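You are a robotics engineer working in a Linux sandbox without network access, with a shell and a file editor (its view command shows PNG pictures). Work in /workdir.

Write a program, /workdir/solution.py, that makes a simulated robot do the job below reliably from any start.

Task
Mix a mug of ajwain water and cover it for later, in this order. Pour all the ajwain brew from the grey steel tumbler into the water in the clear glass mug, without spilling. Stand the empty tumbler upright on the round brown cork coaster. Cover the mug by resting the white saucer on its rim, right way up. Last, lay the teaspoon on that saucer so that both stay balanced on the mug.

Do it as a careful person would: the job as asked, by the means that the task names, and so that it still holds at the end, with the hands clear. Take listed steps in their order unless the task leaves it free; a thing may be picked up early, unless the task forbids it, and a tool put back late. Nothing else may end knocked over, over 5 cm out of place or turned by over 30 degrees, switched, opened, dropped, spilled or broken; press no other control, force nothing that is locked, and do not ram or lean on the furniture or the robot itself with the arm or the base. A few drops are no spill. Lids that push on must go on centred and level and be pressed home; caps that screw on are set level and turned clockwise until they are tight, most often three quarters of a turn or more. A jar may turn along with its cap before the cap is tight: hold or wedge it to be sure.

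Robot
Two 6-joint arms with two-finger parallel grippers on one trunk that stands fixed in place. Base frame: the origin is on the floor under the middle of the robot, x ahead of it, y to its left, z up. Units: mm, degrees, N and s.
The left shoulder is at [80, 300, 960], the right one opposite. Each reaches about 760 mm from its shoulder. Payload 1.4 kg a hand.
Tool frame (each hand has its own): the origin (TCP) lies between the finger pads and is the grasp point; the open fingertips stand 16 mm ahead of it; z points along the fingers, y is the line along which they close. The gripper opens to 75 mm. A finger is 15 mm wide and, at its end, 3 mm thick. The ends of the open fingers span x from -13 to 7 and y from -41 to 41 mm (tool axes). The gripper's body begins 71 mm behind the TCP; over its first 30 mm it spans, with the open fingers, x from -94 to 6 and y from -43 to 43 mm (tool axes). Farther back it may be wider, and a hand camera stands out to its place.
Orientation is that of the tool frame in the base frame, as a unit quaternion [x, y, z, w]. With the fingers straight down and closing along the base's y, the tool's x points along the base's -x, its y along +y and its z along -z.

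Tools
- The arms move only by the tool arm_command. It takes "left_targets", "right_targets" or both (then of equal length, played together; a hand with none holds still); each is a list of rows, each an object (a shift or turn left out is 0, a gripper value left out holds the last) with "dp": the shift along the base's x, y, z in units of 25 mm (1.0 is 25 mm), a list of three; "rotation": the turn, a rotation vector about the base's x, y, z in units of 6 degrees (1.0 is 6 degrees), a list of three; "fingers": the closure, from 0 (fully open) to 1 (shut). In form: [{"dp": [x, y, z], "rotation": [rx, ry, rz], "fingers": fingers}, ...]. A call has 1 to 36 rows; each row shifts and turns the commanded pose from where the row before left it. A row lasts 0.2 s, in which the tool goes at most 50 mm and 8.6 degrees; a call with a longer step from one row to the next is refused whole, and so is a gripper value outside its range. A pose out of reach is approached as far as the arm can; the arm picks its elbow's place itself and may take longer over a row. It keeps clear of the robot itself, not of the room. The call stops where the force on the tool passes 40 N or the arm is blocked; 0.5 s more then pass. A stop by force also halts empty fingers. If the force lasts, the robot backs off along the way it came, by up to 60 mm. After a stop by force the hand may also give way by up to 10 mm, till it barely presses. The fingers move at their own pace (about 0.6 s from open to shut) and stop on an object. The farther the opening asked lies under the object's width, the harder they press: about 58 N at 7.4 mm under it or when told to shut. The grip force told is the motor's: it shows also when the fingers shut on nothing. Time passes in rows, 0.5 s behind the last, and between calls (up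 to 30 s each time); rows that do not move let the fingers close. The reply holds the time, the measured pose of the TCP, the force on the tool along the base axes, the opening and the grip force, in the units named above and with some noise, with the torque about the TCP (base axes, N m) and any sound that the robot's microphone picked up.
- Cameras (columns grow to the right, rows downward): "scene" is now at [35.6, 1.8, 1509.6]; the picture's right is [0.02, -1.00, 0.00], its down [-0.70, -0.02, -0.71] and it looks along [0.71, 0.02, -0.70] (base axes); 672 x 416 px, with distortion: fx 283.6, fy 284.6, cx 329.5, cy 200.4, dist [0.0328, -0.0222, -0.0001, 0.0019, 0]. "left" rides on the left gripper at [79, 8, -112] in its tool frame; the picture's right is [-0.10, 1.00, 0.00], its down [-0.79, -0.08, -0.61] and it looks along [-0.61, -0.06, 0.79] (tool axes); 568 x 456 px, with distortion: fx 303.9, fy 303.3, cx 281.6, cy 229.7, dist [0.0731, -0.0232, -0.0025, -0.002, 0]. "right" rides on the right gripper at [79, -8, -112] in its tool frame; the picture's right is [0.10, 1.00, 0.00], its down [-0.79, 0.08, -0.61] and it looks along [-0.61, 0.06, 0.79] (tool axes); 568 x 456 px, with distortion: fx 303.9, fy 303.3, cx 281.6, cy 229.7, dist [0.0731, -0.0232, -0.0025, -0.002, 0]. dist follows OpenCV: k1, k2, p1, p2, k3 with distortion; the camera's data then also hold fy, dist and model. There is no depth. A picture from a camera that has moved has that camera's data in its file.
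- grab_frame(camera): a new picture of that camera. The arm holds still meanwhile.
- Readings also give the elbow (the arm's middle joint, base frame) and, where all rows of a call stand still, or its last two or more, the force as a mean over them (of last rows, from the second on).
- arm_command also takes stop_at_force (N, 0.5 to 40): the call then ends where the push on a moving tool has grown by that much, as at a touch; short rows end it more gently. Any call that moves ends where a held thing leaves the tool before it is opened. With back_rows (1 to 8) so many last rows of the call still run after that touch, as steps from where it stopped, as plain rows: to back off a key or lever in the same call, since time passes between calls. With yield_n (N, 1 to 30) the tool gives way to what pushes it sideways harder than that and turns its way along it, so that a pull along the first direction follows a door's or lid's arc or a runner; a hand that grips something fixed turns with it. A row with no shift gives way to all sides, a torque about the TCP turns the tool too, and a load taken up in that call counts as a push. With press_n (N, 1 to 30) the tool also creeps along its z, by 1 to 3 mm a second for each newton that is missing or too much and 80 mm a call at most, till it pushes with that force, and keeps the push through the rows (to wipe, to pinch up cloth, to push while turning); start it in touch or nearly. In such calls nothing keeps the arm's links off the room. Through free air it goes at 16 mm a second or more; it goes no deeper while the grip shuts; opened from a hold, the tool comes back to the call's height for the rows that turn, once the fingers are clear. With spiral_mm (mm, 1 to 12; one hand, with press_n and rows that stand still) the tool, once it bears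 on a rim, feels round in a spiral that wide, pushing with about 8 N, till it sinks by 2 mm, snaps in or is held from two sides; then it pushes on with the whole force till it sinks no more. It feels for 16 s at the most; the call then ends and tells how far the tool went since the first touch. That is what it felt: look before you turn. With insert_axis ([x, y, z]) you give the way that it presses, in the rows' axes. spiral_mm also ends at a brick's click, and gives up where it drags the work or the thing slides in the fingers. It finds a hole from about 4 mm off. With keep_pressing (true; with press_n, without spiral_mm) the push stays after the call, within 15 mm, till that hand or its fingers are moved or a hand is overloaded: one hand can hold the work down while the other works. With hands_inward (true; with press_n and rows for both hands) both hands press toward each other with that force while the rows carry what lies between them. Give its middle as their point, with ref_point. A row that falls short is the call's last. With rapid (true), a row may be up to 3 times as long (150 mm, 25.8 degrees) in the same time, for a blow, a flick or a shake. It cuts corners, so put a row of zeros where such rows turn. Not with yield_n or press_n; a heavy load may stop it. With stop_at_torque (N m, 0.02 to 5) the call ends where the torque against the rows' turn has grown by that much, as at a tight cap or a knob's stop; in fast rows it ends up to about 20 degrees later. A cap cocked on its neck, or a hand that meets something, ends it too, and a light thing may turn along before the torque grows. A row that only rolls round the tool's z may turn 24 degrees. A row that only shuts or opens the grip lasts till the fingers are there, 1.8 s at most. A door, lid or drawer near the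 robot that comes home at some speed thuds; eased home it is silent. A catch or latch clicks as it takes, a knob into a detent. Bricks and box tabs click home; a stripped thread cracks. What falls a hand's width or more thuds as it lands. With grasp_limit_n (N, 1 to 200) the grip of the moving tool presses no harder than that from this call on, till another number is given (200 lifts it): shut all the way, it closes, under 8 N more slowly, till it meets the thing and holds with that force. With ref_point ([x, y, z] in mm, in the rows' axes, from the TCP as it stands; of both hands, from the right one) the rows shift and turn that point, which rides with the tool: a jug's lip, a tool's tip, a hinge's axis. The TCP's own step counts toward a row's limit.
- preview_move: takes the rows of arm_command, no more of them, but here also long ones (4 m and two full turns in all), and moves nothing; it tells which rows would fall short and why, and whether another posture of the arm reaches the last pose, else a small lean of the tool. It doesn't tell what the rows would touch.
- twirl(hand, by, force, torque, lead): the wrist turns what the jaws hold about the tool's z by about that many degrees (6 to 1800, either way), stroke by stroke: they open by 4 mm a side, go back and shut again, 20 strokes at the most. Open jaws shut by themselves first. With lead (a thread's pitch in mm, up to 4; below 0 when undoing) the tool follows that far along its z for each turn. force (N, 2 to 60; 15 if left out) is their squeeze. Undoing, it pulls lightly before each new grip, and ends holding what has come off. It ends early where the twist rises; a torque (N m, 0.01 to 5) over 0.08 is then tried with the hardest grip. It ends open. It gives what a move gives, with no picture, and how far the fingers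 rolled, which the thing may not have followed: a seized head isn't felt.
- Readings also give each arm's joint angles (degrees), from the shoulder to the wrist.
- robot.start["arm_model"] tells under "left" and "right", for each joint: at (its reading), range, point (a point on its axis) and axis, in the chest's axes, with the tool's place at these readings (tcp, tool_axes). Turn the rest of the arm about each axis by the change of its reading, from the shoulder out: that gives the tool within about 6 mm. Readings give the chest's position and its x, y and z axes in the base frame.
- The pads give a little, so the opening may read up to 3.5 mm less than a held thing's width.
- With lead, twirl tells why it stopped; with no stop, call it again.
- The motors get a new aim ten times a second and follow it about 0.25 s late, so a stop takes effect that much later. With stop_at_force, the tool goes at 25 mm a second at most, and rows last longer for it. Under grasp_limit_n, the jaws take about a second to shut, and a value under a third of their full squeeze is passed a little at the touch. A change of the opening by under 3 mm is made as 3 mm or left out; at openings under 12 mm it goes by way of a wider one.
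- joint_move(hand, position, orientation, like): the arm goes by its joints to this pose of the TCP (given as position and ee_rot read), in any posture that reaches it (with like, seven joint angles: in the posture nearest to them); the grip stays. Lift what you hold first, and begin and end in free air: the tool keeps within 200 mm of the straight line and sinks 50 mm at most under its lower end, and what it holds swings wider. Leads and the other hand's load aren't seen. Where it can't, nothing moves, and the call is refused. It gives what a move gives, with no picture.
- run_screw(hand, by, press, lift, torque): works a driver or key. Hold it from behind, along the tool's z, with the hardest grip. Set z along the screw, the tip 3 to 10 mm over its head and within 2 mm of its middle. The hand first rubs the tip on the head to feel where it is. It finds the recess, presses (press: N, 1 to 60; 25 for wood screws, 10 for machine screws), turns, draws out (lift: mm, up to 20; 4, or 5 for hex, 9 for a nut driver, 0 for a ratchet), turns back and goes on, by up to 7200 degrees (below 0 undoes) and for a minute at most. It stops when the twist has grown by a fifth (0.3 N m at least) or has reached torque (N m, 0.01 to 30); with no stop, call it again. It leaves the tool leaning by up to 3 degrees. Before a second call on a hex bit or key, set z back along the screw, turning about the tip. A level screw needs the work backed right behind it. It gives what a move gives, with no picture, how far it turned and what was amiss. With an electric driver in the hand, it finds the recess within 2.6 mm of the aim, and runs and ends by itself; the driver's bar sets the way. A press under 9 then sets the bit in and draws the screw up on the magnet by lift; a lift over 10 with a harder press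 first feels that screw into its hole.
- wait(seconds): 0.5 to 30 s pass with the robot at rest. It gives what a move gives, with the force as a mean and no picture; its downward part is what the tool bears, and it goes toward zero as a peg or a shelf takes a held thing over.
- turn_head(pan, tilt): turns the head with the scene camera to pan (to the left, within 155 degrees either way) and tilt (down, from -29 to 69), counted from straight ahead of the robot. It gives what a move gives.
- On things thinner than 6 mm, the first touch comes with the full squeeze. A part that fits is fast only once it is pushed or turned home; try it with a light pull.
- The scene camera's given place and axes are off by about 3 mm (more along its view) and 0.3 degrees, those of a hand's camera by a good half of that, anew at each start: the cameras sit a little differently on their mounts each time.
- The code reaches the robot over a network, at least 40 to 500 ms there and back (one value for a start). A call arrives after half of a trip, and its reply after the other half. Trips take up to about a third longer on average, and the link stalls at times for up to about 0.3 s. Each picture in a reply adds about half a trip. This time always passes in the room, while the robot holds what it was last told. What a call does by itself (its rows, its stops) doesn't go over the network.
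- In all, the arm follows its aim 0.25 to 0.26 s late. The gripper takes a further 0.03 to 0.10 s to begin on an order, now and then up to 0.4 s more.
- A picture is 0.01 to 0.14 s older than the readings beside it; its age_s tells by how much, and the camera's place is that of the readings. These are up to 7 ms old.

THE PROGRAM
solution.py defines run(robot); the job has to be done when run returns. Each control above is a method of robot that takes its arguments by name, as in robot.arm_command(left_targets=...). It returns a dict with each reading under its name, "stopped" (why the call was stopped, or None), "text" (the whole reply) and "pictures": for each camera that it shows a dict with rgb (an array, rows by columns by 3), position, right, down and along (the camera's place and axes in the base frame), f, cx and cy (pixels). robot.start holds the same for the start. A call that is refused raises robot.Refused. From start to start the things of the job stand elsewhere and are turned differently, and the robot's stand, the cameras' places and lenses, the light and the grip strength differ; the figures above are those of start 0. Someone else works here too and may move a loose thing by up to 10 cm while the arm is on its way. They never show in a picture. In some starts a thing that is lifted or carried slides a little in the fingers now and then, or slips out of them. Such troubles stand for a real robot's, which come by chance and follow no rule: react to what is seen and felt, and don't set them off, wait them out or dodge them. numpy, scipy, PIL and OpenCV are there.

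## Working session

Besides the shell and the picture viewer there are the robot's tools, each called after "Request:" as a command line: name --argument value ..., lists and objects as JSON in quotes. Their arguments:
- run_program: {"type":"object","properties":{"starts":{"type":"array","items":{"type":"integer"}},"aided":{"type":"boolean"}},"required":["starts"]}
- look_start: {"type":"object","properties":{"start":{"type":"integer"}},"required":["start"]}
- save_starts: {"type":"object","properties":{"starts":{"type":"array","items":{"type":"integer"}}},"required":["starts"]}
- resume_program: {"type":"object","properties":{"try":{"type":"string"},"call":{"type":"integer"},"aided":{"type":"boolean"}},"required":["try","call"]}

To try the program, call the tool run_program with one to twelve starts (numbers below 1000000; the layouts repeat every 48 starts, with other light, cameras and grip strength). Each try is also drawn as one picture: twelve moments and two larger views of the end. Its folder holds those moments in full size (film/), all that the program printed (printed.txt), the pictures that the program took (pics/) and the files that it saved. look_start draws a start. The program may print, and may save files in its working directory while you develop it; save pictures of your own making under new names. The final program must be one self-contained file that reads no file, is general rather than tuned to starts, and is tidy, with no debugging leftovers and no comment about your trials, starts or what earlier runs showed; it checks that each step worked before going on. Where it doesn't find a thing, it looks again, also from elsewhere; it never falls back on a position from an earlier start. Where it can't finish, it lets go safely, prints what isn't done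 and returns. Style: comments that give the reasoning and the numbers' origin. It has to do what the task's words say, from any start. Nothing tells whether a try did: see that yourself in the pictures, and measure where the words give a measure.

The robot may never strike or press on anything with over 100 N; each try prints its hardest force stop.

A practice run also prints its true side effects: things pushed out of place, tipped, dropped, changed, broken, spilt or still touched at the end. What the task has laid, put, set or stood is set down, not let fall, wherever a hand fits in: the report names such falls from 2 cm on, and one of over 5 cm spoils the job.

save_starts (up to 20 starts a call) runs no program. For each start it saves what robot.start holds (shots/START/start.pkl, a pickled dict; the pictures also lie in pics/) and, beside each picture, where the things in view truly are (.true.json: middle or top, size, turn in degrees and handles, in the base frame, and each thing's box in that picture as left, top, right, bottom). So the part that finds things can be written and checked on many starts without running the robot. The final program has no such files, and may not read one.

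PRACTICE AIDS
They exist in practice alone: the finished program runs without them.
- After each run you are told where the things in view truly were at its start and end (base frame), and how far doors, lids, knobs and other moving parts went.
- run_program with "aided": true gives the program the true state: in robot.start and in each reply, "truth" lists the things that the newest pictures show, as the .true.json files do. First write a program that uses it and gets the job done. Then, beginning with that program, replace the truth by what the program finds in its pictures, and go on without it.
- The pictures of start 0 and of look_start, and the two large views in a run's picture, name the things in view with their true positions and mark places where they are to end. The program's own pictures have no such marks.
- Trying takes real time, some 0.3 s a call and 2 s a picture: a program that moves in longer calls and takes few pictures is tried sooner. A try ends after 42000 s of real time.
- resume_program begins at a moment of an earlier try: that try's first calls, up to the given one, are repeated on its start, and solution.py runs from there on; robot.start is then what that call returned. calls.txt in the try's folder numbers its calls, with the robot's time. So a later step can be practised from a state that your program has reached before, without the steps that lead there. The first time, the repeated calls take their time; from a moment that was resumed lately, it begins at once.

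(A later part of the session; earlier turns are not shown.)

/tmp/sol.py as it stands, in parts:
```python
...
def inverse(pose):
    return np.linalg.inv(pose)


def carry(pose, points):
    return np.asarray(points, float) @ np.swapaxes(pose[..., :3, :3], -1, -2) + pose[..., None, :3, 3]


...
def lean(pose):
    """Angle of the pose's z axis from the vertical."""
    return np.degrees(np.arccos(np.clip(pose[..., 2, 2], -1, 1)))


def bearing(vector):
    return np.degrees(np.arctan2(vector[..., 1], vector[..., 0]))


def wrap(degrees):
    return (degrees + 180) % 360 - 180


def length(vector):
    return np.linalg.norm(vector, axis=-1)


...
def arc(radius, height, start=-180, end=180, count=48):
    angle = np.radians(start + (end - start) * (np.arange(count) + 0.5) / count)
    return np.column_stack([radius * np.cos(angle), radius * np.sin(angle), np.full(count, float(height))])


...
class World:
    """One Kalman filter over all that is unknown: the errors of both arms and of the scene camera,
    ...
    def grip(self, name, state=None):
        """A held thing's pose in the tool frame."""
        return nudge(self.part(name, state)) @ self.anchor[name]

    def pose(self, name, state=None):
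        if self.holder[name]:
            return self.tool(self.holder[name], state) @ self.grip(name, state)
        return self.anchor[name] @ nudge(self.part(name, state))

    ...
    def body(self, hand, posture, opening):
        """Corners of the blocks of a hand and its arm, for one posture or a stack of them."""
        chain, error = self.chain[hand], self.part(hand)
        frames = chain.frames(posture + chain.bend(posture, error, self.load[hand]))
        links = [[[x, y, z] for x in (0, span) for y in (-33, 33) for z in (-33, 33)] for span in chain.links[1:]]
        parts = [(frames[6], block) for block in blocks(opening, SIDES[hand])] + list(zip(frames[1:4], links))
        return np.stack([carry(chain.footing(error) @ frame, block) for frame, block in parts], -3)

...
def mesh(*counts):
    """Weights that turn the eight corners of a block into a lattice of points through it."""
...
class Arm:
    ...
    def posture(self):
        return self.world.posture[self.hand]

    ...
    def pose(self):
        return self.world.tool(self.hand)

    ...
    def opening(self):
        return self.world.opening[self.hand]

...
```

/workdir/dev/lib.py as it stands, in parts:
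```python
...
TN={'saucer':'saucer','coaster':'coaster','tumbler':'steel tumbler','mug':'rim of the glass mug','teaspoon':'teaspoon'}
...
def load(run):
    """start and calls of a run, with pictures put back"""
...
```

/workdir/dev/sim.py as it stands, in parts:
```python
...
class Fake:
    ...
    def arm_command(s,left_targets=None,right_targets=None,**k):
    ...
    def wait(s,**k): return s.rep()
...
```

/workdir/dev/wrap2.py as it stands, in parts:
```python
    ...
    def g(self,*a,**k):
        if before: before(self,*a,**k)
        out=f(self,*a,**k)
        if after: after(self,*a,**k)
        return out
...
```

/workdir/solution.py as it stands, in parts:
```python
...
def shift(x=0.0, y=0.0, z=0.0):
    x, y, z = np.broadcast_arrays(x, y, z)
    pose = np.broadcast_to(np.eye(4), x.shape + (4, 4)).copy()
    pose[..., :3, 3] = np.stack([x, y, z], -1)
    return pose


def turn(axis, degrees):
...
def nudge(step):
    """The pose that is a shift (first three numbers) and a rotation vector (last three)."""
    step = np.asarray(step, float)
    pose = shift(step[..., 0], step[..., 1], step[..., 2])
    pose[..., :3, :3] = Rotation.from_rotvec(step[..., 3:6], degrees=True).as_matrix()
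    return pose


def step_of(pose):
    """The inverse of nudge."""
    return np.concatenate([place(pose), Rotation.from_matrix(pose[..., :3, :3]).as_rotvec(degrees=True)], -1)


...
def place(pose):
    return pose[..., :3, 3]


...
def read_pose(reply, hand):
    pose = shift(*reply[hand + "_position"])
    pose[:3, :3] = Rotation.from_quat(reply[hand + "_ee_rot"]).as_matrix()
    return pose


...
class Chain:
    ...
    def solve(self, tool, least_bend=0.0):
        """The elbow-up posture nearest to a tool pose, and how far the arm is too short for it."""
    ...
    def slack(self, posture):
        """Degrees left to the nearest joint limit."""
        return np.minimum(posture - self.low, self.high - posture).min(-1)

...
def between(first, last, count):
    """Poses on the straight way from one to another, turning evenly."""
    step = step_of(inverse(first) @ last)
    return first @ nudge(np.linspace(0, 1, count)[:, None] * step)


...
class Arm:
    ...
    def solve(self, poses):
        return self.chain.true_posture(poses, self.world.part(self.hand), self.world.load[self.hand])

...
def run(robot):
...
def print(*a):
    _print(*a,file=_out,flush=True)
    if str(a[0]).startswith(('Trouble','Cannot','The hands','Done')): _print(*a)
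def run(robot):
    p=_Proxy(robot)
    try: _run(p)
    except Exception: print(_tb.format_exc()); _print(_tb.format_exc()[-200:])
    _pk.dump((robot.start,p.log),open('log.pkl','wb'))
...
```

View /workdir/dev/t.png

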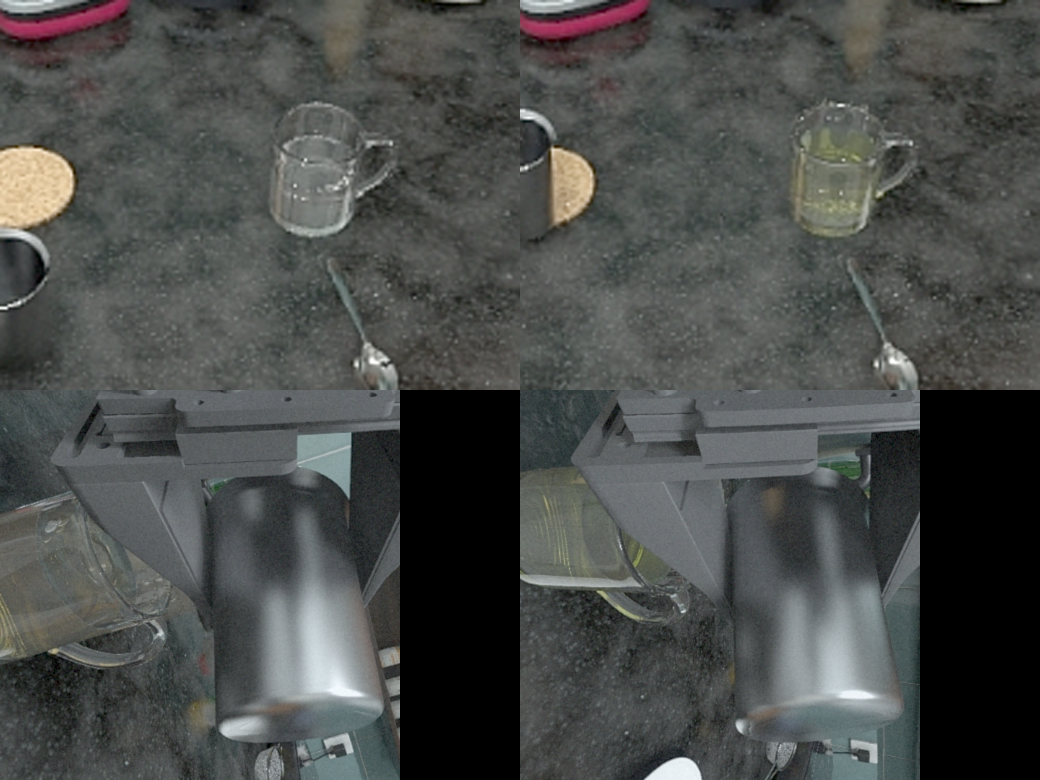

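```bash
cd /workdir; printf 'def run(robot):\n    pass\n' > solution.py; sed -n 58,78p runs/023_start116/calls.txt | tr '\n' ';'; cd dev; python c20.py 2>&1 | awk '{print}' | python -c "
import sys,re
for l in sys.stdin:
    m=re.findall(r'(\d+)/\d+ lip \[\s*(-?\d+)\s+(-?\d+)\s+(-?\d+)\]',l)
    if m: print(l.split()[0],max(int(x[3]) for x in m if int(x[0])>75) if any(int(x[0])>75 for x in m) else '',end='; ')
"
```

```text
58 157.9 s grab_frame;59 164.1 s arm_command;60 166.1 s arm_command;61 166.5 s grab_frame;62 167.2 s grab_frame;63 174.8 s arm_command;64 175.3 s grab_frame;65 181.0 s arm_command;66 181.4 s grab_frame;67 189.1 s arm_command;68 189.5 s grab_frame;69 197.3 s arm_command;70 197.8 s grab_frame;71 199.8 s arm_command;72 203.7 s wait;73 209.7 s arm_command;74 215.7 s arm_command;75 221.7 s arm_command;76 222.1 s grab_frame;77 222.9 s grab_frame;78 249.1 s arm_command;014_1 19; 014_14 22; 014_22 28; 014_25 20; 014_3 22; 014_33 20; 015_22 24; 015_24 28; 015_25 29; 015_30 31; 015_34 24; 015_40 27; 016_22 27; 016_24 32; 016_25 26; 016_30 28; 016_34 22; 016_40 21; 017_19 33; 017_24 26; 017_25 28; 017_30 ; 017_34 28; 017_40 25; 018_2 28; 018_30 28; 018_40 21; 019_19 24; 019_22 41; 019_24 37; 019_30 28; 019_40 29; 019_46 29; 020_22 27; 020_24 26; 020_25 28; 020_30 28; 020_34 30; 020_40 29; 021_1 24; 021_2 32; 021_3 40; 021_30 24; 021_34 28; 021_40 29; 022_10 37; 022_11 35; 022_18 30; 022_32 27; 022_37 28; 022_45 27; 022_5 26; 022_6 24; 022_7 29; 022_9 34; 023_108 29; 023_11 29; 023_111 25; 023_112 30; 023_113 26; 023_116 43; 023_117 27; 023_119 26; 023_122 28; 023_123 24; 023_124 23; 
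```

Request:
resume_program --try "023_start116" --call 65

```text
start 116: the program ran to its end; ended at 181 s after 0 calls; force stops 0; side effects: steel tumbler tipped; steel tumbler is still touched; picture: runs/024_start116/film.png
truly, at the start (base frame, mm): steel tumbler middle [458.0, 147.0, 957.0], turned -59.0 degrees; glass mug middle [605.0, -111.0, 955.0], turned -87.0 degrees; coaster middle [628.0, 167.0, 913.0], turned 93.0 degrees; saucer middle [564.0, -374.0, 920.0], turned -82.0 degrees; rim of the glass mug top [604.0, -96.0, 1000.0], turned 81.0 degrees; teaspoon middle [470.0, -122.0, 918.0], turned -170.0 degrees; kitchen scale tare button middle [678.0, 359.0, 929.0], slid to -0.0 (shut 0.0, open 2.0); right counter cupboard door middle [424.0, -359.0, 511.0], turned to 0.0 degrees (shut 0.0, open 108.0); top drawer middle [622.0, 540.0, 779.0], slid to 0.0 (shut 0.0, open 475.0)
truly, at the end (base frame, mm): steel tumbler middle [538.0, -137.0, 1061.0], turned -72.0 degrees; glass mug middle [605.0, -111.0, 955.0], turned -87.0 degrees; coaster middle [628.0, 167.0, 913.0], turned 93.0 degrees; saucer middle [564.0, -374.0, 920.0], turned -82.0 degrees; teaspoon middle [470.0, -122.0, 918.0], turned -170.0 degrees; kettle switch middle [893.0, -48.0, 948.0], turned to 0.0 degrees (shut 0.0, open 14.0); grinder dial middle [852.0, 131.0, 982.0], turned to 0.0 degrees (shut 0.0, open 144.0)
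truly, parts that move: kitchen scale tare button slides from 0 (shut) to 2 (open) mm: -0 at the start, -0 to -0 on the way, -0 at the end; right counter cupboard door turns from 0 (shut) to 108 (open) degrees: 0 at the start, 0 to 0 on the way, 0 at the end; top drawer slides from 0 (shut) to 475 (open) mm: 0 at the start, 0 to 0 on the way, 0 at the end; grinder dial turns from 0 (shut) to 144 (open) degrees: 0 at the start, 0 to 0 on the way, 0 at the end; kettle switch turns from 0 (shut) to 14 (open) degrees: 0 at the start, 0 to 0 on the way, 0 at the end
```

Request:
resume_program --try "023_start116" --call 67

```text
start 116: the program ran to its end; ended at 189 s after 0 calls; force stops 0; side effects: steel tumbler tipped; steel tumbler is still touched; picture: runs/025_start116/film.png
truly, at the start (base frame, mm): steel tumbler middle [458.0, 147.0, 957.0], turned -59.0 degrees; glass mug middle [605.0, -111.0, 955.0], turned -87.0 degrees; coaster middle [628.0, 167.0, 913.0], turned 93.0 degrees; saucer middle [564.0, -374.0, 920.0], turned -82.0 degrees; rim of the glass mug top [604.0, -96.0, 1000.0], turned 81.0 degrees; teaspoon middle [470.0, -122.0, 918.0], turned -170.0 degrees; kitchen scale tare button middle [678.0, 359.0, 929.0], slid to -0.0 (shut 0.0, open 2.0); right counter cupboard door middle [424.0, -359.0, 511.0], turned to 0.0 degrees (shut 0.0, open 108.0); top drawer middle [622.0, 540.0, 779.0], slid to 0.0 (shut 0.0, open 475.0)
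truly, at the end (base frame, mm): steel tumbler middle [550.0, -128.0, 1073.0], turned -62.0 degrees; glass mug middle [605.0, -111.0, 955.0], turned -87.0 degrees; saucer middle [564.0, -374.0, 920.0], turned -82.0 degrees; rim of the glass mug top [604.0, -96.0, 1000.0], turned 81.0 degrees; teaspoon middle [470.0, -122.0, 918.0], turned -170.0 degrees; kettle switch middle [893.0, -48.0, 948.0], turned to 0.0 degrees (shut 0.0, open 14.0); grinder dial middle [852.0, 131.0, 982.0], turned to 0.0 degrees (shut 0.0, open 144.0); kettle lid middle [985.0, -15.0, 1105.0], turned to -0.0 degrees (shut 0.0, open 82.0); kettle middle [981.0, -42.0, 1014.0], turned -98.0 degrees
truly, parts that move: kitchen scale tare button slides from 0 (shut) to 2 (open) mm: -0 at the start, -0 to -0 on the way, -0 at the end; right counter cupboard door turns from 0 (shut) to 108 (open) degrees: 0 at the start, 0 to 0 on the way, 0 at the end; top drawer slides from 0 (shut) to 475 (open) mm: 0 at the start, 0 to 0 on the way, 0 at the end; kettle switch turns from 0 (shut) to 14 (open) degrees: 0 at the start, 0 to 0 on the way, 0 at the end; grinder dial turns from 0 (shut) to 144 (open) degrees: 0 at the start, 0 to 0 on the way, 0 at the end; kettle lid turns from 0 (shut) to 82 (open) degrees: -0 at the start, -0 to -0 on the way, -0 at the end
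```

Request:
resume_program --try "023_start116" --call 69

```text
start 116: the program ran to its end; ended at 197 s after 0 calls; force stops 0; side effects: steel tumbler tipped; steel tumbler is still touched; something was spilt; picture: runs/026_start116/film.png
truly, at the start (base frame, mm): steel tumbler middle [458.0, 147.0, 957.0], turned -59.0 degrees; glass mug middle [605.0, -111.0, 955.0], turned -87.0 degrees; coaster middle [628.0, 167.0, 913.0], turned 93.0 degrees; saucer middle [564.0, -374.0, 920.0], turned -82.0 degrees; rim of the glass mug top [604.0, -96.0, 1000.0], turned 81.0 degrees; teaspoon middle [470.0, -122.0, 918.0], turned -170.0 degrees; kitchen scale tare button middle [678.0, 359.0, 929.0], slid to -0.0 (shut 0.0, open 2.0); right counter cupboard door middle [424.0, -359.0, 511.0], turned to 0.0 degrees (shut 0.0, open 108.0); top drawer middle [622.0, 540.0, 779.0], slid to 0.0 (shut 0.0, open 475.0)
truly, at the end (base frame, mm): steel tumbler middle [563.0, -120.0, 1090.0], turned -50.0 degrees; glass mug middle [605.0, -111.0, 955.0], turned -87.0 degrees; coaster middle [628.0, 167.0, 913.0], turned 92.0 degrees; saucer middle [564.0, -374.0, 920.0], turned -82.0 degrees; rim of the glass mug top [604.0, -96.0, 1000.0], turned 81.0 degrees; teaspoon middle [470.0, -122.0, 918.0], turned -170.0 degrees; grinder dial middle [852.0, 131.0, 982.0], turned to 0.0 degrees (shut 0.0, open 144.0); kettle lid middle [985.0, -15.0, 1105.0], turned to -0.0 degrees (shut 0.0, open 82.0); kettle middle [981.0, -42.0, 1014.0], turned -98.0 degrees
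truly, parts that move: kitchen scale tare button slides from 0 (shut) to 2 (open) mm: -0 at the start, -0 to -0 on the way, -0 at the end; right counter cupboard door turns from 0 (shut) to 108 (open) degrees: 0 at the start, 0 to 0 on the way, 0 at the end; top drawer slides from 0 (shut) to 475 (open) mm: 0 at the start, 0 to 0 on the way, 0 at the end; kettle switch turns from 0 (shut) to 14 (open) degrees: 0 at the start, 0 to 0 on the way, 0 at the end; grinder dial turns from 0 (shut) to 144 (open) degrees: 0 at the start, 0 to 0 on the way, 0 at the end; kettle lid turns from 0 (shut) to 82 (open) degrees: -0 at the start, -0 to -0 on the way, -0 at the end
```

```bash
cd /workdir/dev; cat > exp.py <<'E'
import pickle,sys,numpy as np
s,log=pickle.load(open('/workdir/runs/023_start116/log.pkl','rb'))
rows=log[68][1]['left_targets']; mode=sys.argv[1]
pre=[]
if mode=='low': pre=[{'dp':[0,0,-.12]}]*5+[{'dp':[0,0,0]}]
if mode=='fwd': pre=[{'dp':[.08,.04,0]}]*5+[{'dp':[0,0,0]}]
k=3 if mode=='slow' else 1
rows=[{a:(np.array(b)/k).tolist() for a,b in r.items()} for r in rows for _ in range(k)]
open('/workdir/solution.py','w').write(f'''def run(robot):
    rows={pre+rows!r}
    for i in range(0,len(rows),36):
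        r=robot.arm_command(left_targets=rows[i:i+36]); print(r['stopped'],r['left_position'])
    robot.wait(seconds=3)
''')
print(len(rows),log[68][2]['left_position'])
E
python exp.py low
```

```text
32 [584.2, -124.8, 1076.6]
```

Request:
resume_program --try "023_start116" --call 67

```text
start 116: the program ran to its end; ended at 203 s after 3 calls; force stops 0; side effects: steel tumbler tipped; steel tumbler is still touched; something was spilt; picture: runs/027_start116/film.png
truly, at the start (base frame, mm): steel tumbler middle [458.0, 147.0, 957.0], turned -59.0 degrees; glass mug middle [605.0, -111.0, 955.0], turned -87.0 degrees; coaster middle [628.0, 167.0, 913.0], turned 93.0 degrees; saucer middle [564.0, -374.0, 920.0], turned -82.0 degrees; rim of the glass mug top [604.0, -96.0, 1000.0], turned 81.0 degrees; teaspoon middle [470.0, -122.0, 918.0], turned -170.0 degrees; kitchen scale tare button middle [678.0, 359.0, 929.0], slid to -0.0 (shut 0.0, open 2.0); right counter cupboard door middle [424.0, -359.0, 511.0], turned to 0.0 degrees (shut 0.0, open 108.0); top drawer middle [622.0, 540.0, 779.0], slid to 0.0 (shut 0.0, open 475.0)
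truly, at the end (base frame, mm): steel tumbler middle [563.0, -119.0, 1075.0], turned -50.0 degrees; glass mug middle [605.0, -111.0, 955.0], turned -87.0 degrees; saucer middle [564.0, -374.0, 920.0], turned -82.0 degrees; rim of the glass mug top [604.0, -96.0, 1000.0], turned 81.0 degrees; teaspoon middle [470.0, -122.0, 918.0], turned -170.0 degrees; kettle switch middle [893.0, -48.0, 948.0], turned to 0.0 degrees (shut 0.0, open 14.0); grinder dial middle [852.0, 131.0, 982.0], turned to 0.0 degrees (shut 0.0, open 144.0); kettle lid middle [985.0, -15.0, 1105.0], turned to -0.0 degrees (shut 0.0, open 82.0); kettle middle [981.0, -42.0, 1014.0], turned -98.0 degrees
truly, parts that move: kitchen scale tare button slides from 0 (shut) to 2 (open) mm: -0 at the start, -0 to -0 on the way, -0 at the end; right counter cupboard door turns from 0 (shut) to 108 (open) degrees: 0 at the start, 0 to 0 on the way, 0 at the end; top drawer slides from 0 (shut) to 475 (open) mm: 0 at the start, 0 to 0 on the way, 0 at the end; kettle switch turns from 0 (shut) to 14 (open) degrees: 0 at the start, 0 to 0 on the way, 0 at the end; grinder dial turns from 0 (shut) to 144 (open) degrees: 0 at the start, 0 to 0 on the way, 0 at the end; kettle lid turns from 0 (shut) to 82 (open) degrees: -0 at the start, -0 to -0 on the way, -0 at the end
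None [584.6, -124.2, 1061.5]
None [584.7, -124.2, 1061.5]
```

```bash
cd /workdir/dev; cat > c32.py <<'E'
from lib import *
out=[]
for run in sorted(glob.glob('/workdir/runs/01[4-9]*')+glob.glob('/workdir/runs/02[0-3]*')+glob.glob('/workdir/runs/0[3-9]*')):
    if not os.path.exists(run+'/snap.pkl'): continue
    sn=pickle.load(open(run+'/snap.pkl','rb')); s,log=pickle.load(open(run+'/log.pkl','rb')); w=World(s); ks=sorted(sn); g={}
    for n,n2 in zip(ks,ks[1:]):
        w.__dict__.update(sn[n2][1]); w.posture=sn[n][1]['posture']; w.load=sn[n][1]['load']; w.opening=sn[n][1]['opening']; h=w.holder.get('tumbler')
        if h and lean(w.pose('tumbler'))>72:
            P=w.pose('tumbler'); lip=carry(P,arc(37,93,count=180)); lip=lip[lip[:,2].argmin()]
            pts=(mesh(14,6,14)@w.body(h,w.posture[h],w.opening[h])[3:7]).reshape(-1,3)
            st=lip-np.outer(np.arange(0,45,2),[0,0,1]); d=KDTree(pts).query(st)[0].min()
            G=inverse(w.grip('tumbler')); tip=carry(G,[[0,0,16]])[0]; dn=G[:2,2]/length(G[:2,2])
            sp=abs(wrap(bearing(inverse(P)[:3,:3]@[0,0,-1])-bearing(G[:3,2])))
            g['%.0f'%lean(P)]=d; info='spin %.0f d%.0f h%.0f p%.0f'%(sp,tip[:2]@dn,tip[2],lean(G)-90)
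    if g: out.append((min(g.values()),os.path.basename(run),{k:round(v) for k,v in g.items()},info))
for o in sorted(out)[:14]: print(*o[1:])
print(len(out),np.median([o[0] for o in out]))
E
python c32.py
```

```text
019_start22 {'82': 19, '108': 21, '83': 35, '107': 37} spin 81 d-1 h39 p14
022_start10 {'83': 19, '106': 19} spin 78 d13 h32 p28
014_start25 {'84': 20, '107': 20, '83': 20} spin 80 d5 h57 p16
020_start22 {'83': 21, '106': 21} spin 87 d1 h49 p19
014_start33 {'82': 21, '105': 22} spin 81 d-0 h56 p24
017_start19 {'84': 22, '104': 23, '106': 21} spin 82 d3 h53 p19
016_start22 {'82': 22, '106': 23} spin 90 d3 h55 p7
017_start24 {'83': 22, '106': 23} spin 79 d3 h55 p14
023_start116 {'83': 22, '106': 22} spin 78 d17 h55 p0
016_start24 {'84': 22, '105': 23} spin 89 d-1 h53 p15
022_start18 {'83': 23, '106': 22} spin 80 d9 h29 p29
018_start40 {'104': 29, '106': 28, '103': 28, '105': 22} spin 68 d3 h50 p21
021_start3 {'83': 23, '106': 23} spin 78 d7 h31 p29
014_start22 {'83': 23, '107': 25} spin 90 d-0 h53 p6
65 27.015332674691233
```

```bash
cd /workdir/dev; cat > exp.py <<'E'
from lib import *
s,log=pickle.load(open('/workdir/runs/023_start116/log.pkl','rb')); h='left'; C=read_pose(s,h); cmds=[]; mode=sys.argv[1].split(',')
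for i,(k,kw,r) in enumerate(log[:71]):
    if i==63: C0=C.copy()
    if k=='joint_move' and kw['hand']==h:
        C=shift(*kw['position']); C[:3,:3]=Rotation.from_quat(kw['orientation']).as_matrix()
    elif h+'_targets' in kw:
        for x in kw[h+'_targets']:
            p=place(C)+25*np.array(x.get('dp',[0,0,0])); C=nudge(np.r_[0,0,0,6*np.array(x.get('rotation',[0,0,0]))])@C; C[:3,3]=p
            if i>63: cmds.append(C.copy())
cmds=np.array([C0]+cmds)
sn=pickle.load(open('/workdir/runs/023_start116/snap.pkl','rb')); w=World(s); w.__dict__.update(sn[68][1]); G=w.grip('tumbler'); P=w.pose('tumbler')
d=P[:3,2]*[1,1,0]; d/=length(d); sg=np.sign(wrap(bearing(inverse(P)[:3,:3]@[0,0,-1])-bearing(inverse(G)[:3,2])))
if 'low' in mode: cmds=shift(0,0,-16)@cmds
if 'fwd' in mode: cmds=shift(*12*d)@cmds
if 'spin' in mode: cmds=cmds@G@turn('z',sg*26)@inverse(G)
if 'slow' in mode: cmds=np.vstack([between(a,b,4)[:-1] for a,b in zip(cmds,cmds[1:])])
cmds=np.vstack([between(C0,cmds[0],16),cmds[1:]])
rows=[{'dp':((place(b)-place(a))/25).tolist(),'rotation':(step_of(b@inverse(a))[3:]/6).tolist()} for a,b in zip(cmds,cmds[1:])]
open('/workdir/solution.py','w').write(f'''def run(robot):
    rows={rows!r}
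    for i in range(0,len(rows),36):
        r=robot.arm_command(left_targets=rows[i:i+36])
    print(r['stopped'],r['left_position'])
    robot.wait(seconds=3)
''')
print(len(rows),w.chain[h].slack(w.chain[h].solve(cmds)[0]).min(),w.chain[h].solve(cmds)[1].max())
E
python exp.py spin
```

```text
104 -16.0 58.27199400486518
```

Request:
resume_program --try "023_start116" --call 63

```text
start 116: the program ran to its end; ended at 191 s after 4 calls; force stops 0; side effects: steel tumbler tipped; steel tumbler is still touched; picture: runs/028_start116/film.png
truly, at the start (base frame, mm): steel tumbler middle [458.0, 147.0, 957.0], turned -59.0 degrees; glass mug middle [605.0, -111.0, 955.0], turned -87.0 degrees; coaster middle [628.0, 167.0, 913.0], turned 93.0 degrees; saucer middle [564.0, -374.0, 920.0], turned -82.0 degrees; rim of the glass mug top [604.0, -96.0, 1000.0], turned 81.0 degrees; teaspoon middle [470.0, -122.0, 918.0], turned -170.0 degrees; kitchen scale tare button middle [678.0, 359.0, 929.0], slid to -0.0 (shut 0.0, open 2.0); right counter cupboard door middle [424.0, -359.0, 511.0], turned to 0.0 degrees (shut 0.0, open 108.0); top drawer middle [622.0, 540.0, 779.0], slid to 0.0 (shut 0.0, open 475.0)
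truly, at the end (base frame, mm): steel tumbler middle [544.0, -141.0, 1054.0], turned -57.0 degrees; glass mug middle [605.0, -111.0, 955.0], turned -87.0 degrees; coaster middle [628.0, 167.0, 913.0], turned 93.0 degrees; saucer middle [564.0, -374.0, 920.0], turned -82.0 degrees; teaspoon middle [470.0, -122.0, 918.0], turned -170.0 degrees; grinder dial middle [852.0, 131.0, 982.0], turned to 0.0 degrees (shut 0.0, open 144.0); kettle middle [981.0, -42.0, 1014.0], turned -98.0 degrees
truly, parts that move: kitchen scale tare button slides from 0 (shut) to 2 (open) mm: -0 at the start, -0 to -0 on the way, -0 at the end; right counter cupboard door turns from 0 (shut) to 108 (open) degrees: 0 at the start, 0 to 0 on the way, 0 at the end; top drawer slides from 0 (shut) to 475 (open) mm: 0 at the start, 0 to 0 on the way, 0 at the end; grinder dial turns from 0 (shut) to 144 (open) degrees: 0 at the start, 0 to 0 on the way, 0 at the end; kettle switch turns from 0 (shut) to 14 (open) degrees: 0 at the start, 0 to 0 on the way, 0 at the end
None [554.9, -133.0, 1046.8]
```

```bash
cd /workdir/dev; python exp.py low
```

```text
104 20.946968884642587 0.0
```

Request:
resume_program --try "023_start116" --call 63

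```text
start 116: the program ran to its end; ended at 203 s after 4 calls; force stops 0; side effects: steel tumbler tipped; steel tumbler is still touched; picture: runs/029_start116/film.png
truly, at the start (base frame, mm): steel tumbler middle [458.0, 147.0, 957.0], turned -59.0 degrees; glass mug middle [605.0, -111.0, 955.0], turned -87.0 degrees; coaster middle [628.0, 167.0, 913.0], turned 93.0 degrees; saucer middle [564.0, -374.0, 920.0], turned -82.0 degrees; rim of the glass mug top [604.0, -96.0, 1000.0], turned 81.0 degrees; teaspoon middle [470.0, -122.0, 918.0], turned -170.0 degrees; kitchen scale tare button middle [678.0, 359.0, 929.0], slid to -0.0 (shut 0.0, open 2.0); right counter cupboard door middle [424.0, -359.0, 511.0], turned to 0.0 degrees (shut 0.0, open 108.0); top drawer middle [622.0, 540.0, 779.0], slid to 0.0 (shut 0.0, open 475.0)
truly, at the end (base frame, mm): steel tumbler middle [562.0, -119.0, 1071.0], turned -51.0 degrees; glass mug middle [605.0, -111.0, 955.0], turned -87.0 degrees; saucer middle [564.0, -374.0, 920.0], turned -82.0 degrees; rim of the glass mug top [604.0, -96.0, 1000.0], turned 81.0 degrees; teaspoon middle [470.0, -122.0, 918.0], turned -170.0 degrees; kettle switch middle [893.0, -48.0, 948.0], turned to 0.0 degrees (shut 0.0, open 14.0); grinder dial middle [852.0, 131.0, 982.0], turned to 0.0 degrees (shut 0.0, open 144.0); kettle middle [981.0, -42.0, 1014.0], turned -98.0 degrees; kettle lid middle [985.0, -15.0, 1105.0], turned to -0.0 degrees (shut 0.0, open 82.0)
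truly, parts that move: kitchen scale tare button slides from 0 (shut) to 2 (open) mm: -0 at the start, -0 to -0 on the way, -0 at the end; right counter cupboard door turns from 0 (shut) to 108 (open) degrees: 0 at the start, 0 to 0 on the way, 0 at the end; top drawer slides from 0 (shut) to 475 (open) mm: 0 at the start, 0 to 0 on the way, 0 at the end; kettle switch turns from 0 (shut) to 14 (open) degrees: 0 at the start, 0 to 0 on the way, 0 at the end; grinder dial turns from 0 (shut) to 144 (open) degrees: 0 at the start, 0 to 0 on the way, 0 at the end; kettle lid turns from 0 (shut) to 82 (open) degrees: -0 at the start, -0 to -0 on the way, -0 at the end
None [583.6, -124.1, 1058.0]
```

```bash
cd /workdir/dev; python exp.py fwd
```

```text
104 20.70891224087586 0.0
```

Request:
resume_program --try "023_start116" --call 63

```text
start 116: the program ran to its end; ended at 203 s after 4 calls; force stops 0; side effects: steel tumbler tipped; steel tumbler is still touched; something was spilt; picture: runs/030_start116/film.png
truly, at the start (base frame, mm): steel tumbler middle [458.0, 147.0, 957.0], turned -59.0 degrees; glass mug middle [605.0, -111.0, 955.0], turned -87.0 degrees; coaster middle [628.0, 167.0, 913.0], turned 93.0 degrees; saucer middle [564.0, -374.0, 920.0], turned -82.0 degrees; rim of the glass mug top [604.0, -96.0, 1000.0], turned 81.0 degrees; teaspoon middle [470.0, -122.0, 918.0], turned -170.0 degrees; kitchen scale tare button middle [678.0, 359.0, 929.0], slid to -0.0 (shut 0.0, open 2.0); right counter cupboard door middle [424.0, -359.0, 511.0], turned to 0.0 degrees (shut 0.0, open 108.0); top drawer middle [622.0, 540.0, 779.0], slid to 0.0 (shut 0.0, open 475.0)
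truly, at the end (base frame, mm): steel tumbler middle [582.0, -111.0, 1080.0], turned -51.0 degrees; glass mug middle [605.0, -111.0, 955.0], turned -87.0 degrees; coaster middle [628.0, 167.0, 913.0], turned 93.0 degrees; saucer middle [564.0, -374.0, 920.0], turned -82.0 degrees; rim of the glass mug top [604.0, -96.0, 1000.0], turned 81.0 degrees; teaspoon middle [470.0, -122.0, 918.0], turned -170.0 degrees; grinder dial middle [852.0, 131.0, 982.0], turned to 0.0 degrees (shut 0.0, open 144.0); kettle lid middle [985.0, -15.0, 1105.0], turned to -0.0 degrees (shut 0.0, open 82.0); kettle middle [981.0, -42.0, 1014.0], turned -98.0 degrees; kettle base middle [986.0, -11.0, 921.0], turned -98.0 degrees; grinder jar middle [919.0, 189.0, 1109.0], turned 115.0 degrees
truly, parts that move: kitchen scale tare button slides from 0 (shut) to 2 (open) mm: -0 at the start, -0 to -0 on the way, -0 at the end; right counter cupboard door turns from 0 (shut) to 108 (open) degrees: 0 at the start, 0 to 0 on the way, 0 at the end; top drawer slides from 0 (shut) to 475 (open) mm: 0 at the start, 0 to 0 on the way, 0 at the end; kettle switch turns from 0 (shut) to 14 (open) degrees: 0 at the start, 0 to 0 on the way, 0 at the end; grinder dial turns from 0 (shut) to 144 (open) degrees: 0 at the start, 0 to 0 on the way, 0 at the end; kettle lid turns from 0 (shut) to 82 (open) degrees: -0 at the start, -0 to -0 on the way, -0 at the end
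None [595.0, -117.8, 1070.8]
```

```bash
cd /workdir/dev; sed -i "s/^if 'spin' in mode/if 'back' in mode: cmds=shift(*-8*d)@cmds\nif 'spin' in mode/" exp.py; python exp.py back
```

```text
104 20.72470318007207 0.0
```

Request:
resume_program --try "023_start116" --call 63

```text
start 116: the program ran to its end; ended at 203 s after 4 calls; force stops 0; side effects: steel tumbler tipped; steel tumbler is still touched; picture: runs/031_start116/film.png
truly, at the start (base frame, mm): steel tumbler middle [458.0, 147.0, 957.0], turned -59.0 degrees; glass mug middle [605.0, -111.0, 955.0], turned -87.0 degrees; coaster middle [628.0, 167.0, 913.0], turned 93.0 degrees; saucer middle [564.0, -374.0, 920.0], turned -82.0 degrees; rim of the glass mug top [604.0, -96.0, 1000.0], turned 81.0 degrees; teaspoon middle [470.0, -122.0, 918.0], turned -170.0 degrees; kitchen scale tare button middle [678.0, 359.0, 929.0], slid to -0.0 (shut 0.0, open 2.0); right counter cupboard door middle [424.0, -359.0, 511.0], turned to 0.0 degrees (shut 0.0, open 108.0); top drawer middle [622.0, 540.0, 779.0], slid to 0.0 (shut 0.0, open 475.0)
truly, at the end (base frame, mm): steel tumbler middle [562.0, -122.0, 1083.0], turned -51.0 degrees; glass mug middle [605.0, -111.0, 955.0], turned -87.0 degrees; saucer middle [564.0, -374.0, 920.0], turned -82.0 degrees; rim of the glass mug top [604.0, -96.0, 1000.0], turned 81.0 degrees; teaspoon middle [470.0, -122.0, 918.0], turned -170.0 degrees; kettle switch middle [893.0, -48.0, 948.0], turned to 0.0 degrees (shut 0.0, open 14.0); grinder dial middle [852.0, 131.0, 982.0], turned to 0.0 degrees (shut 0.0, open 144.0); kettle lid middle [985.0, -15.0, 1105.0], turned to -0.0 degrees (shut 0.0, open 82.0); kettle middle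 [981.0, -42.0, 1014.0], turned -98.0 degrees
truly, parts that move: kitchen scale tare button slides from 0 (shut) to 2 (open) mm: -0 at the start, -0 to -0 on the way, -0 at the end; right counter cupboard door turns from 0 (shut) to 108 (open) degrees: 0 at the start, 0 to 0 on the way, 0 at the end; top drawer slides from 0 (shut) to 475 (open) mm: 0 at the start, 0 to 0 on the way, 0 at the end; kettle switch turns from 0 (shut) to 14 (open) degrees: 0 at the start, 0 to 0 on the way, 0 at the end; grinder dial turns from 0 (shut) to 144 (open) degrees: 0 at the start, 0 to 0 on the way, 0 at the end; kettle lid turns from 0 (shut) to 82 (open) degrees: -0 at the start, -0 to -0 on the way, -0 at the end
None [577.1, -127.9, 1073.3]
```

```bash
cd /workdir/dev; cat > c33.py <<'E'
from lib import *
out=[]
for run in sorted(glob.glob('/workdir/runs/0[1-9]*')):
    if len(sys.argv)>1 and not any(a in run for a in sys.argv[1:]): continue
    if not os.path.exists(run+'/snap.pkl') or os.path.basename(run)<'014': continue
    sn=pickle.load(open(run+'/snap.pkl','rb')); s,log=pickle.load(open(run+'/log.pkl','rb')); w=World(s); ks=sorted(sn); g={}; mug=None
    for n,n2 in zip(ks,ks[1:]):
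        T={t['name']:t for t in log[n-1][2].get('truth',[])}
        if TN['mug'] in T: mug=np.array(T[TN['mug']]['top'])
        w.__dict__.update(sn[n2][1]); w.posture=sn[n][1]['posture']; w.load=sn[n][1]['load']; h=w.holder.get('tumbler')
        if h and lean(w.pose('tumbler'))>55:
            P=w.pose('tumbler'); lip=carry(P,arc(37,93,count=360)); lip=lip[lip[:,2].argmin()]
            if TN['tumbler'] in T: lip=lip-place(P@shift(0,0,46.5))+np.array(T[TN['tumbler']]['centre'])-mug
            else: lip=lip-place(w.pose('mug'))-[0,0,90]
            g.setdefault(int(np.digitize(lean(P),[70,95])),turn('z',-bearing(P[:3,2]))[:3,:3]@lip)
    if len(g)==3: out.append((os.path.basename(run)[:3]+'_'+run.split('start')[-1],np.array([g[k] for k in range(3)])))
f=lambda o: '%-8s'%o[0]+' '.join(str(v.round().astype(int)) for v in o[1])
A=np.array([o[1] for o in out]); print('mean',A.mean(0).round(),'sd',A.std(0).round(1))
throw=lambda o: max(v[0]+5.5*np.sqrt(max(v[2],0)) for v in o[1][:2])
print('farthest');[print(f(o),round(throw(o))) for o in sorted(out,key=throw)[::-1][:7]]
print('shortest');[print(f(o)) for o in sorted(out,key=lambda o:o[1][:,0].min())[:6]]
print('lowest');[print(f(o)) for o in sorted(out,key=lambda o:o[1][:,2].min())[:3]]
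E
python c33.py; python exp.py slow
```

```text
mean [[-17.   0.  33.]
 [-12.  -0.  26.]
 [-12.   0.  23.]] sd [[2.8 2.9 5.8]
 [3.2 4.4 5.2]
 [3.1 4.3 6.4]]
farthest
019_22  [-13   0  41] [ -9 -10  38] [ -8 -17  34] 25
023_116 [-19   0  52] [-12   0  42] [-13   1  42] 23
017_34  [-17   0  32] [-7  2 26] [-11  -3  28] 22
016_30  [-11  -3  34] [-9 -2 26] [-9  3 19] 21
015_25  [-14   1  35] [-7  2 25] [-12   1  17] 21
015_30  [-16  -1  33] [-9  2 29] [-10   0  15] 21
016_25  [-13   2  36] [-9  2 24] [-13   1  16] 20
shortest
017_24  [-34  -3  21] [-33  -5  24] [-32  -6  24]
021_1   [-20   3  33] [-9  5 23] [-13   1  20]
016_24  [-20  -2  40] [-14  -2  32] [-12  -3  33]
019_24  [-19  -5  45] [-13   4  34] [-13  -4  40]
019_46  [-19   3  35] [-12   4  29] [-13   0  22]
023_116 [-19   0  52] [-12   0  42] [-13   1  42]
lowest
017_19  [-17   5  37] [-15   7  23] [-11   8   8]
014_1   [-17  -4  27] [-12   7  14] [-11   2  18]
014_25  [-14  -1  27] [-11   0  16] [-12   6  15]
281 20.946968884642587 0.0
```

Request:
resume_program --try "023_start116" --call 63

```text
start 116: the program ran to its end; ended at 243 s after 9 calls; force stops 0; side effects: steel tumbler tipped; spilled 3 ml or g; steel tumbler is still touched; something was spilt; picture: runs/032_start116/film.png
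truly, at the start (base frame, mm): steel tumbler middle [458.0, 147.0, 957.0], turned -59.0 degrees; glass mug middle [605.0, -111.0, 955.0], turned -87.0 degrees; coaster middle [628.0, 167.0, 913.0], turned 93.0 degrees; saucer middle [564.0, -374.0, 920.0], turned -82.0 degrees; rim of the glass mug top [604.0, -96.0, 1000.0], turned 81.0 degrees; teaspoon middle [470.0, -122.0, 918.0], turned -170.0 degrees; kitchen scale tare button middle [678.0, 359.0, 929.0], slid to -0.0 (shut 0.0, open 2.0); right counter cupboard door middle [424.0, -359.0, 511.0], turned to 0.0 degrees (shut 0.0, open 108.0); top drawer middle [622.0, 540.0, 779.0], slid to 0.0 (shut 0.0, open 475.0)
truly, at the end (base frame, mm): steel tumbler middle [565.0, -118.0, 1083.0], turned -52.0 degrees; glass mug middle [605.0, -111.0, 955.0], turned -87.0 degrees; saucer middle [564.0, -374.0, 920.0], turned -82.0 degrees; rim of the glass mug top [604.0, -96.0, 1000.0], turned 81.0 degrees; teaspoon middle [470.0, -122.0, 918.0], turned -170.0 degrees; kettle switch middle [893.0, -48.0, 948.0], turned to 0.0 degrees (shut 0.0, open 14.0); grinder dial middle [852.0, 131.0, 982.0], turned to 0.0 degrees (shut 0.0, open 144.0); kettle lid middle [985.0, -15.0, 1105.0], turned to -0.0 degrees (shut 0.0, open 82.0); kettle middle [981.0, -42.0, 1014.0], turned -98.0 degrees
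truly, parts that move: kitchen scale tare button slides from 0 (shut) to 2 (open) mm: -0 at the start, -0 to -0 on the way, -0 at the end; right counter cupboard door turns from 0 (shut) to 108 (open) degrees: 0 at the start, 0 to 0 on the way, 0 at the end; top drawer slides from 0 (shut) to 475 (open) mm: 0 at the start, 0 to 0 on the way, 0 at the end; kettle switch turns from 0 (shut) to 14 (open) degrees: 0 at the start, 0 to 0 on the way, 0 at the end; grinder dial turns from 0 (shut) to 144 (open) degrees: 0 at the start, 0 to 0 on the way, 0 at the end; kettle lid turns from 0 (shut) to 82 (open) degrees: -0 at the start, -0 to -0 on the way, -0 at the end
None [583.2, -123.7, 1071.9]
```

```bash
cd /workdir/dev; python exp.py slow,low
```

```text
281 20.946968884642587 0.0
```

Request:
resume_program --try "023_start116" --call 63

```text
start 116: the program ran to its end; ended at 243 s after 9 calls; force stops 0; side effects: steel tumbler tipped; steel tumbler is still touched; picture: runs/033_start116/film.png
truly, at the start (base frame, mm): steel tumbler middle [458.0, 147.0, 957.0], turned -59.0 degrees; glass mug middle [605.0, -111.0, 955.0], turned -87.0 degrees; coaster middle [628.0, 167.0, 913.0], turned 93.0 degrees; saucer middle [564.0, -374.0, 920.0], turned -82.0 degrees; rim of the glass mug top [604.0, -96.0, 1000.0], turned 81.0 degrees; teaspoon middle [470.0, -122.0, 918.0], turned -170.0 degrees; kitchen scale tare button middle [678.0, 359.0, 929.0], slid to -0.0 (shut 0.0, open 2.0); right counter cupboard door middle [424.0, -359.0, 511.0], turned to 0.0 degrees (shut 0.0, open 108.0); top drawer middle [622.0, 540.0, 779.0], slid to 0.0 (shut 0.0, open 475.0)
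truly, at the end (base frame, mm): steel tumbler middle [562.0, -119.0, 1070.0], turned -51.0 degrees; glass mug middle [605.0, -111.0, 955.0], turned -87.0 degrees; saucer middle [564.0, -374.0, 920.0], turned -82.0 degrees; rim of the glass mug top [604.0, -96.0, 1000.0], turned 81.0 degrees; teaspoon middle [470.0, -122.0, 918.0], turned -170.0 degrees; kettle switch middle [893.0, -48.0, 948.0], turned to 0.0 degrees (shut 0.0, open 14.0); grinder dial middle [852.0, 131.0, 982.0], turned to 0.0 degrees (shut 0.0, open 144.0); kettle middle [981.0, -42.0, 1014.0], turned -98.0 degrees; kettle lid middle [985.0, -15.0, 1105.0], turned to -0.0 degrees (shut 0.0, open 82.0)
truly, parts that move: kitchen scale tare button slides from 0 (shut) to 2 (open) mm: -0 at the start, -0 to -0 on the way, -0 at the end; right counter cupboard door turns from 0 (shut) to 108 (open) degrees: 0 at the start, 0 to 0 on the way, 0 at the end; top drawer slides from 0 (shut) to 475 (open) mm: 0 at the start, 0 to 0 on the way, 0 at the end; kettle switch turns from 0 (shut) to 14 (open) degrees: 0 at the start, 0 to 0 on the way, 0 at the end; grinder dial turns from 0 (shut) to 144 (open) degrees: 0 at the start, 0 to 0 on the way, 0 at the end; kettle lid turns from 0 (shut) to 82 (open) degrees: -0 at the start, -0 to -0 on the way, -0 at the end
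None [583.1, -123.9, 1056.9]
```

```bash
cd /workdir/dev; python exp.py slow,back
```

```text
281 20.72470318007207 0.0
```

Request:
resume_program --try "023_start116" --call 63

```text
start 116: the program ran to its end; ended at 243 s after 9 calls; force stops 0; side effects: steel tumbler tipped; steel tumbler is still touched; something was spilt; picture: runs/034_start116/film.png
truly, at the start (base frame, mm): steel tumbler middle [458.0, 147.0, 957.0], turned -59.0 degrees; glass mug middle [605.0, -111.0, 955.0], turned -87.0 degrees; coaster middle [628.0, 167.0, 913.0], turned 93.0 degrees; saucer middle [564.0, -374.0, 920.0], turned -82.0 degrees; rim of the glass mug top [604.0, -96.0, 1000.0], turned 81.0 degrees; teaspoon middle [470.0, -122.0, 918.0], turned -170.0 degrees; kitchen scale tare button middle [678.0, 359.0, 929.0], slid to -0.0 (shut 0.0, open 2.0); right counter cupboard door middle [424.0, -359.0, 511.0], turned to 0.0 degrees (shut 0.0, open 108.0); top drawer middle [622.0, 540.0, 779.0], slid to 0.0 (shut 0.0, open 475.0)
truly, at the end (base frame, mm): steel tumbler middle [557.0, -122.0, 1083.0], turned -51.0 degrees; glass mug middle [605.0, -111.0, 955.0], turned -87.0 degrees; saucer middle [564.0, -374.0, 920.0], turned -82.0 degrees; rim of the glass mug top [604.0, -96.0, 1000.0], turned 81.0 degrees; teaspoon middle [470.0, -122.0, 918.0], turned -170.0 degrees; kettle switch middle [893.0, -48.0, 948.0], turned to 0.0 degrees (shut 0.0, open 14.0); grinder dial middle [852.0, 131.0, 982.0], turned to 0.0 degrees (shut 0.0, open 144.0); kettle lid middle [985.0, -15.0, 1105.0], turned to -0.0 degrees (shut 0.0, open 82.0); kettle middle [981.0, -42.0, 1014.0], turned -98.0 degrees
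truly, parts that move: kitchen scale tare button slides from 0 (shut) to 2 (open) mm: -0 at the start, -0 to -0 on the way, -0 at the end; right counter cupboard door turns from 0 (shut) to 108 (open) degrees: 0 at the start, 0 to 0 on the way, 0 at the end; top drawer slides from 0 (shut) to 475 (open) mm: 0 at the start, 0 to 0 on the way, 0 at the end; kettle switch turns from 0 (shut) to 14 (open) degrees: 0 at the start, 0 to 0 on the way, 0 at the end; grinder dial turns from 0 (shut) to 144 (open) degrees: 0 at the start, 0 to 0 on the way, 0 at the end; kettle lid turns from 0 (shut) to 82 (open) degrees: -0 at the start, -0 to -0 on the way, -0 at the end
None [576.4, -127.7, 1070.5]
```

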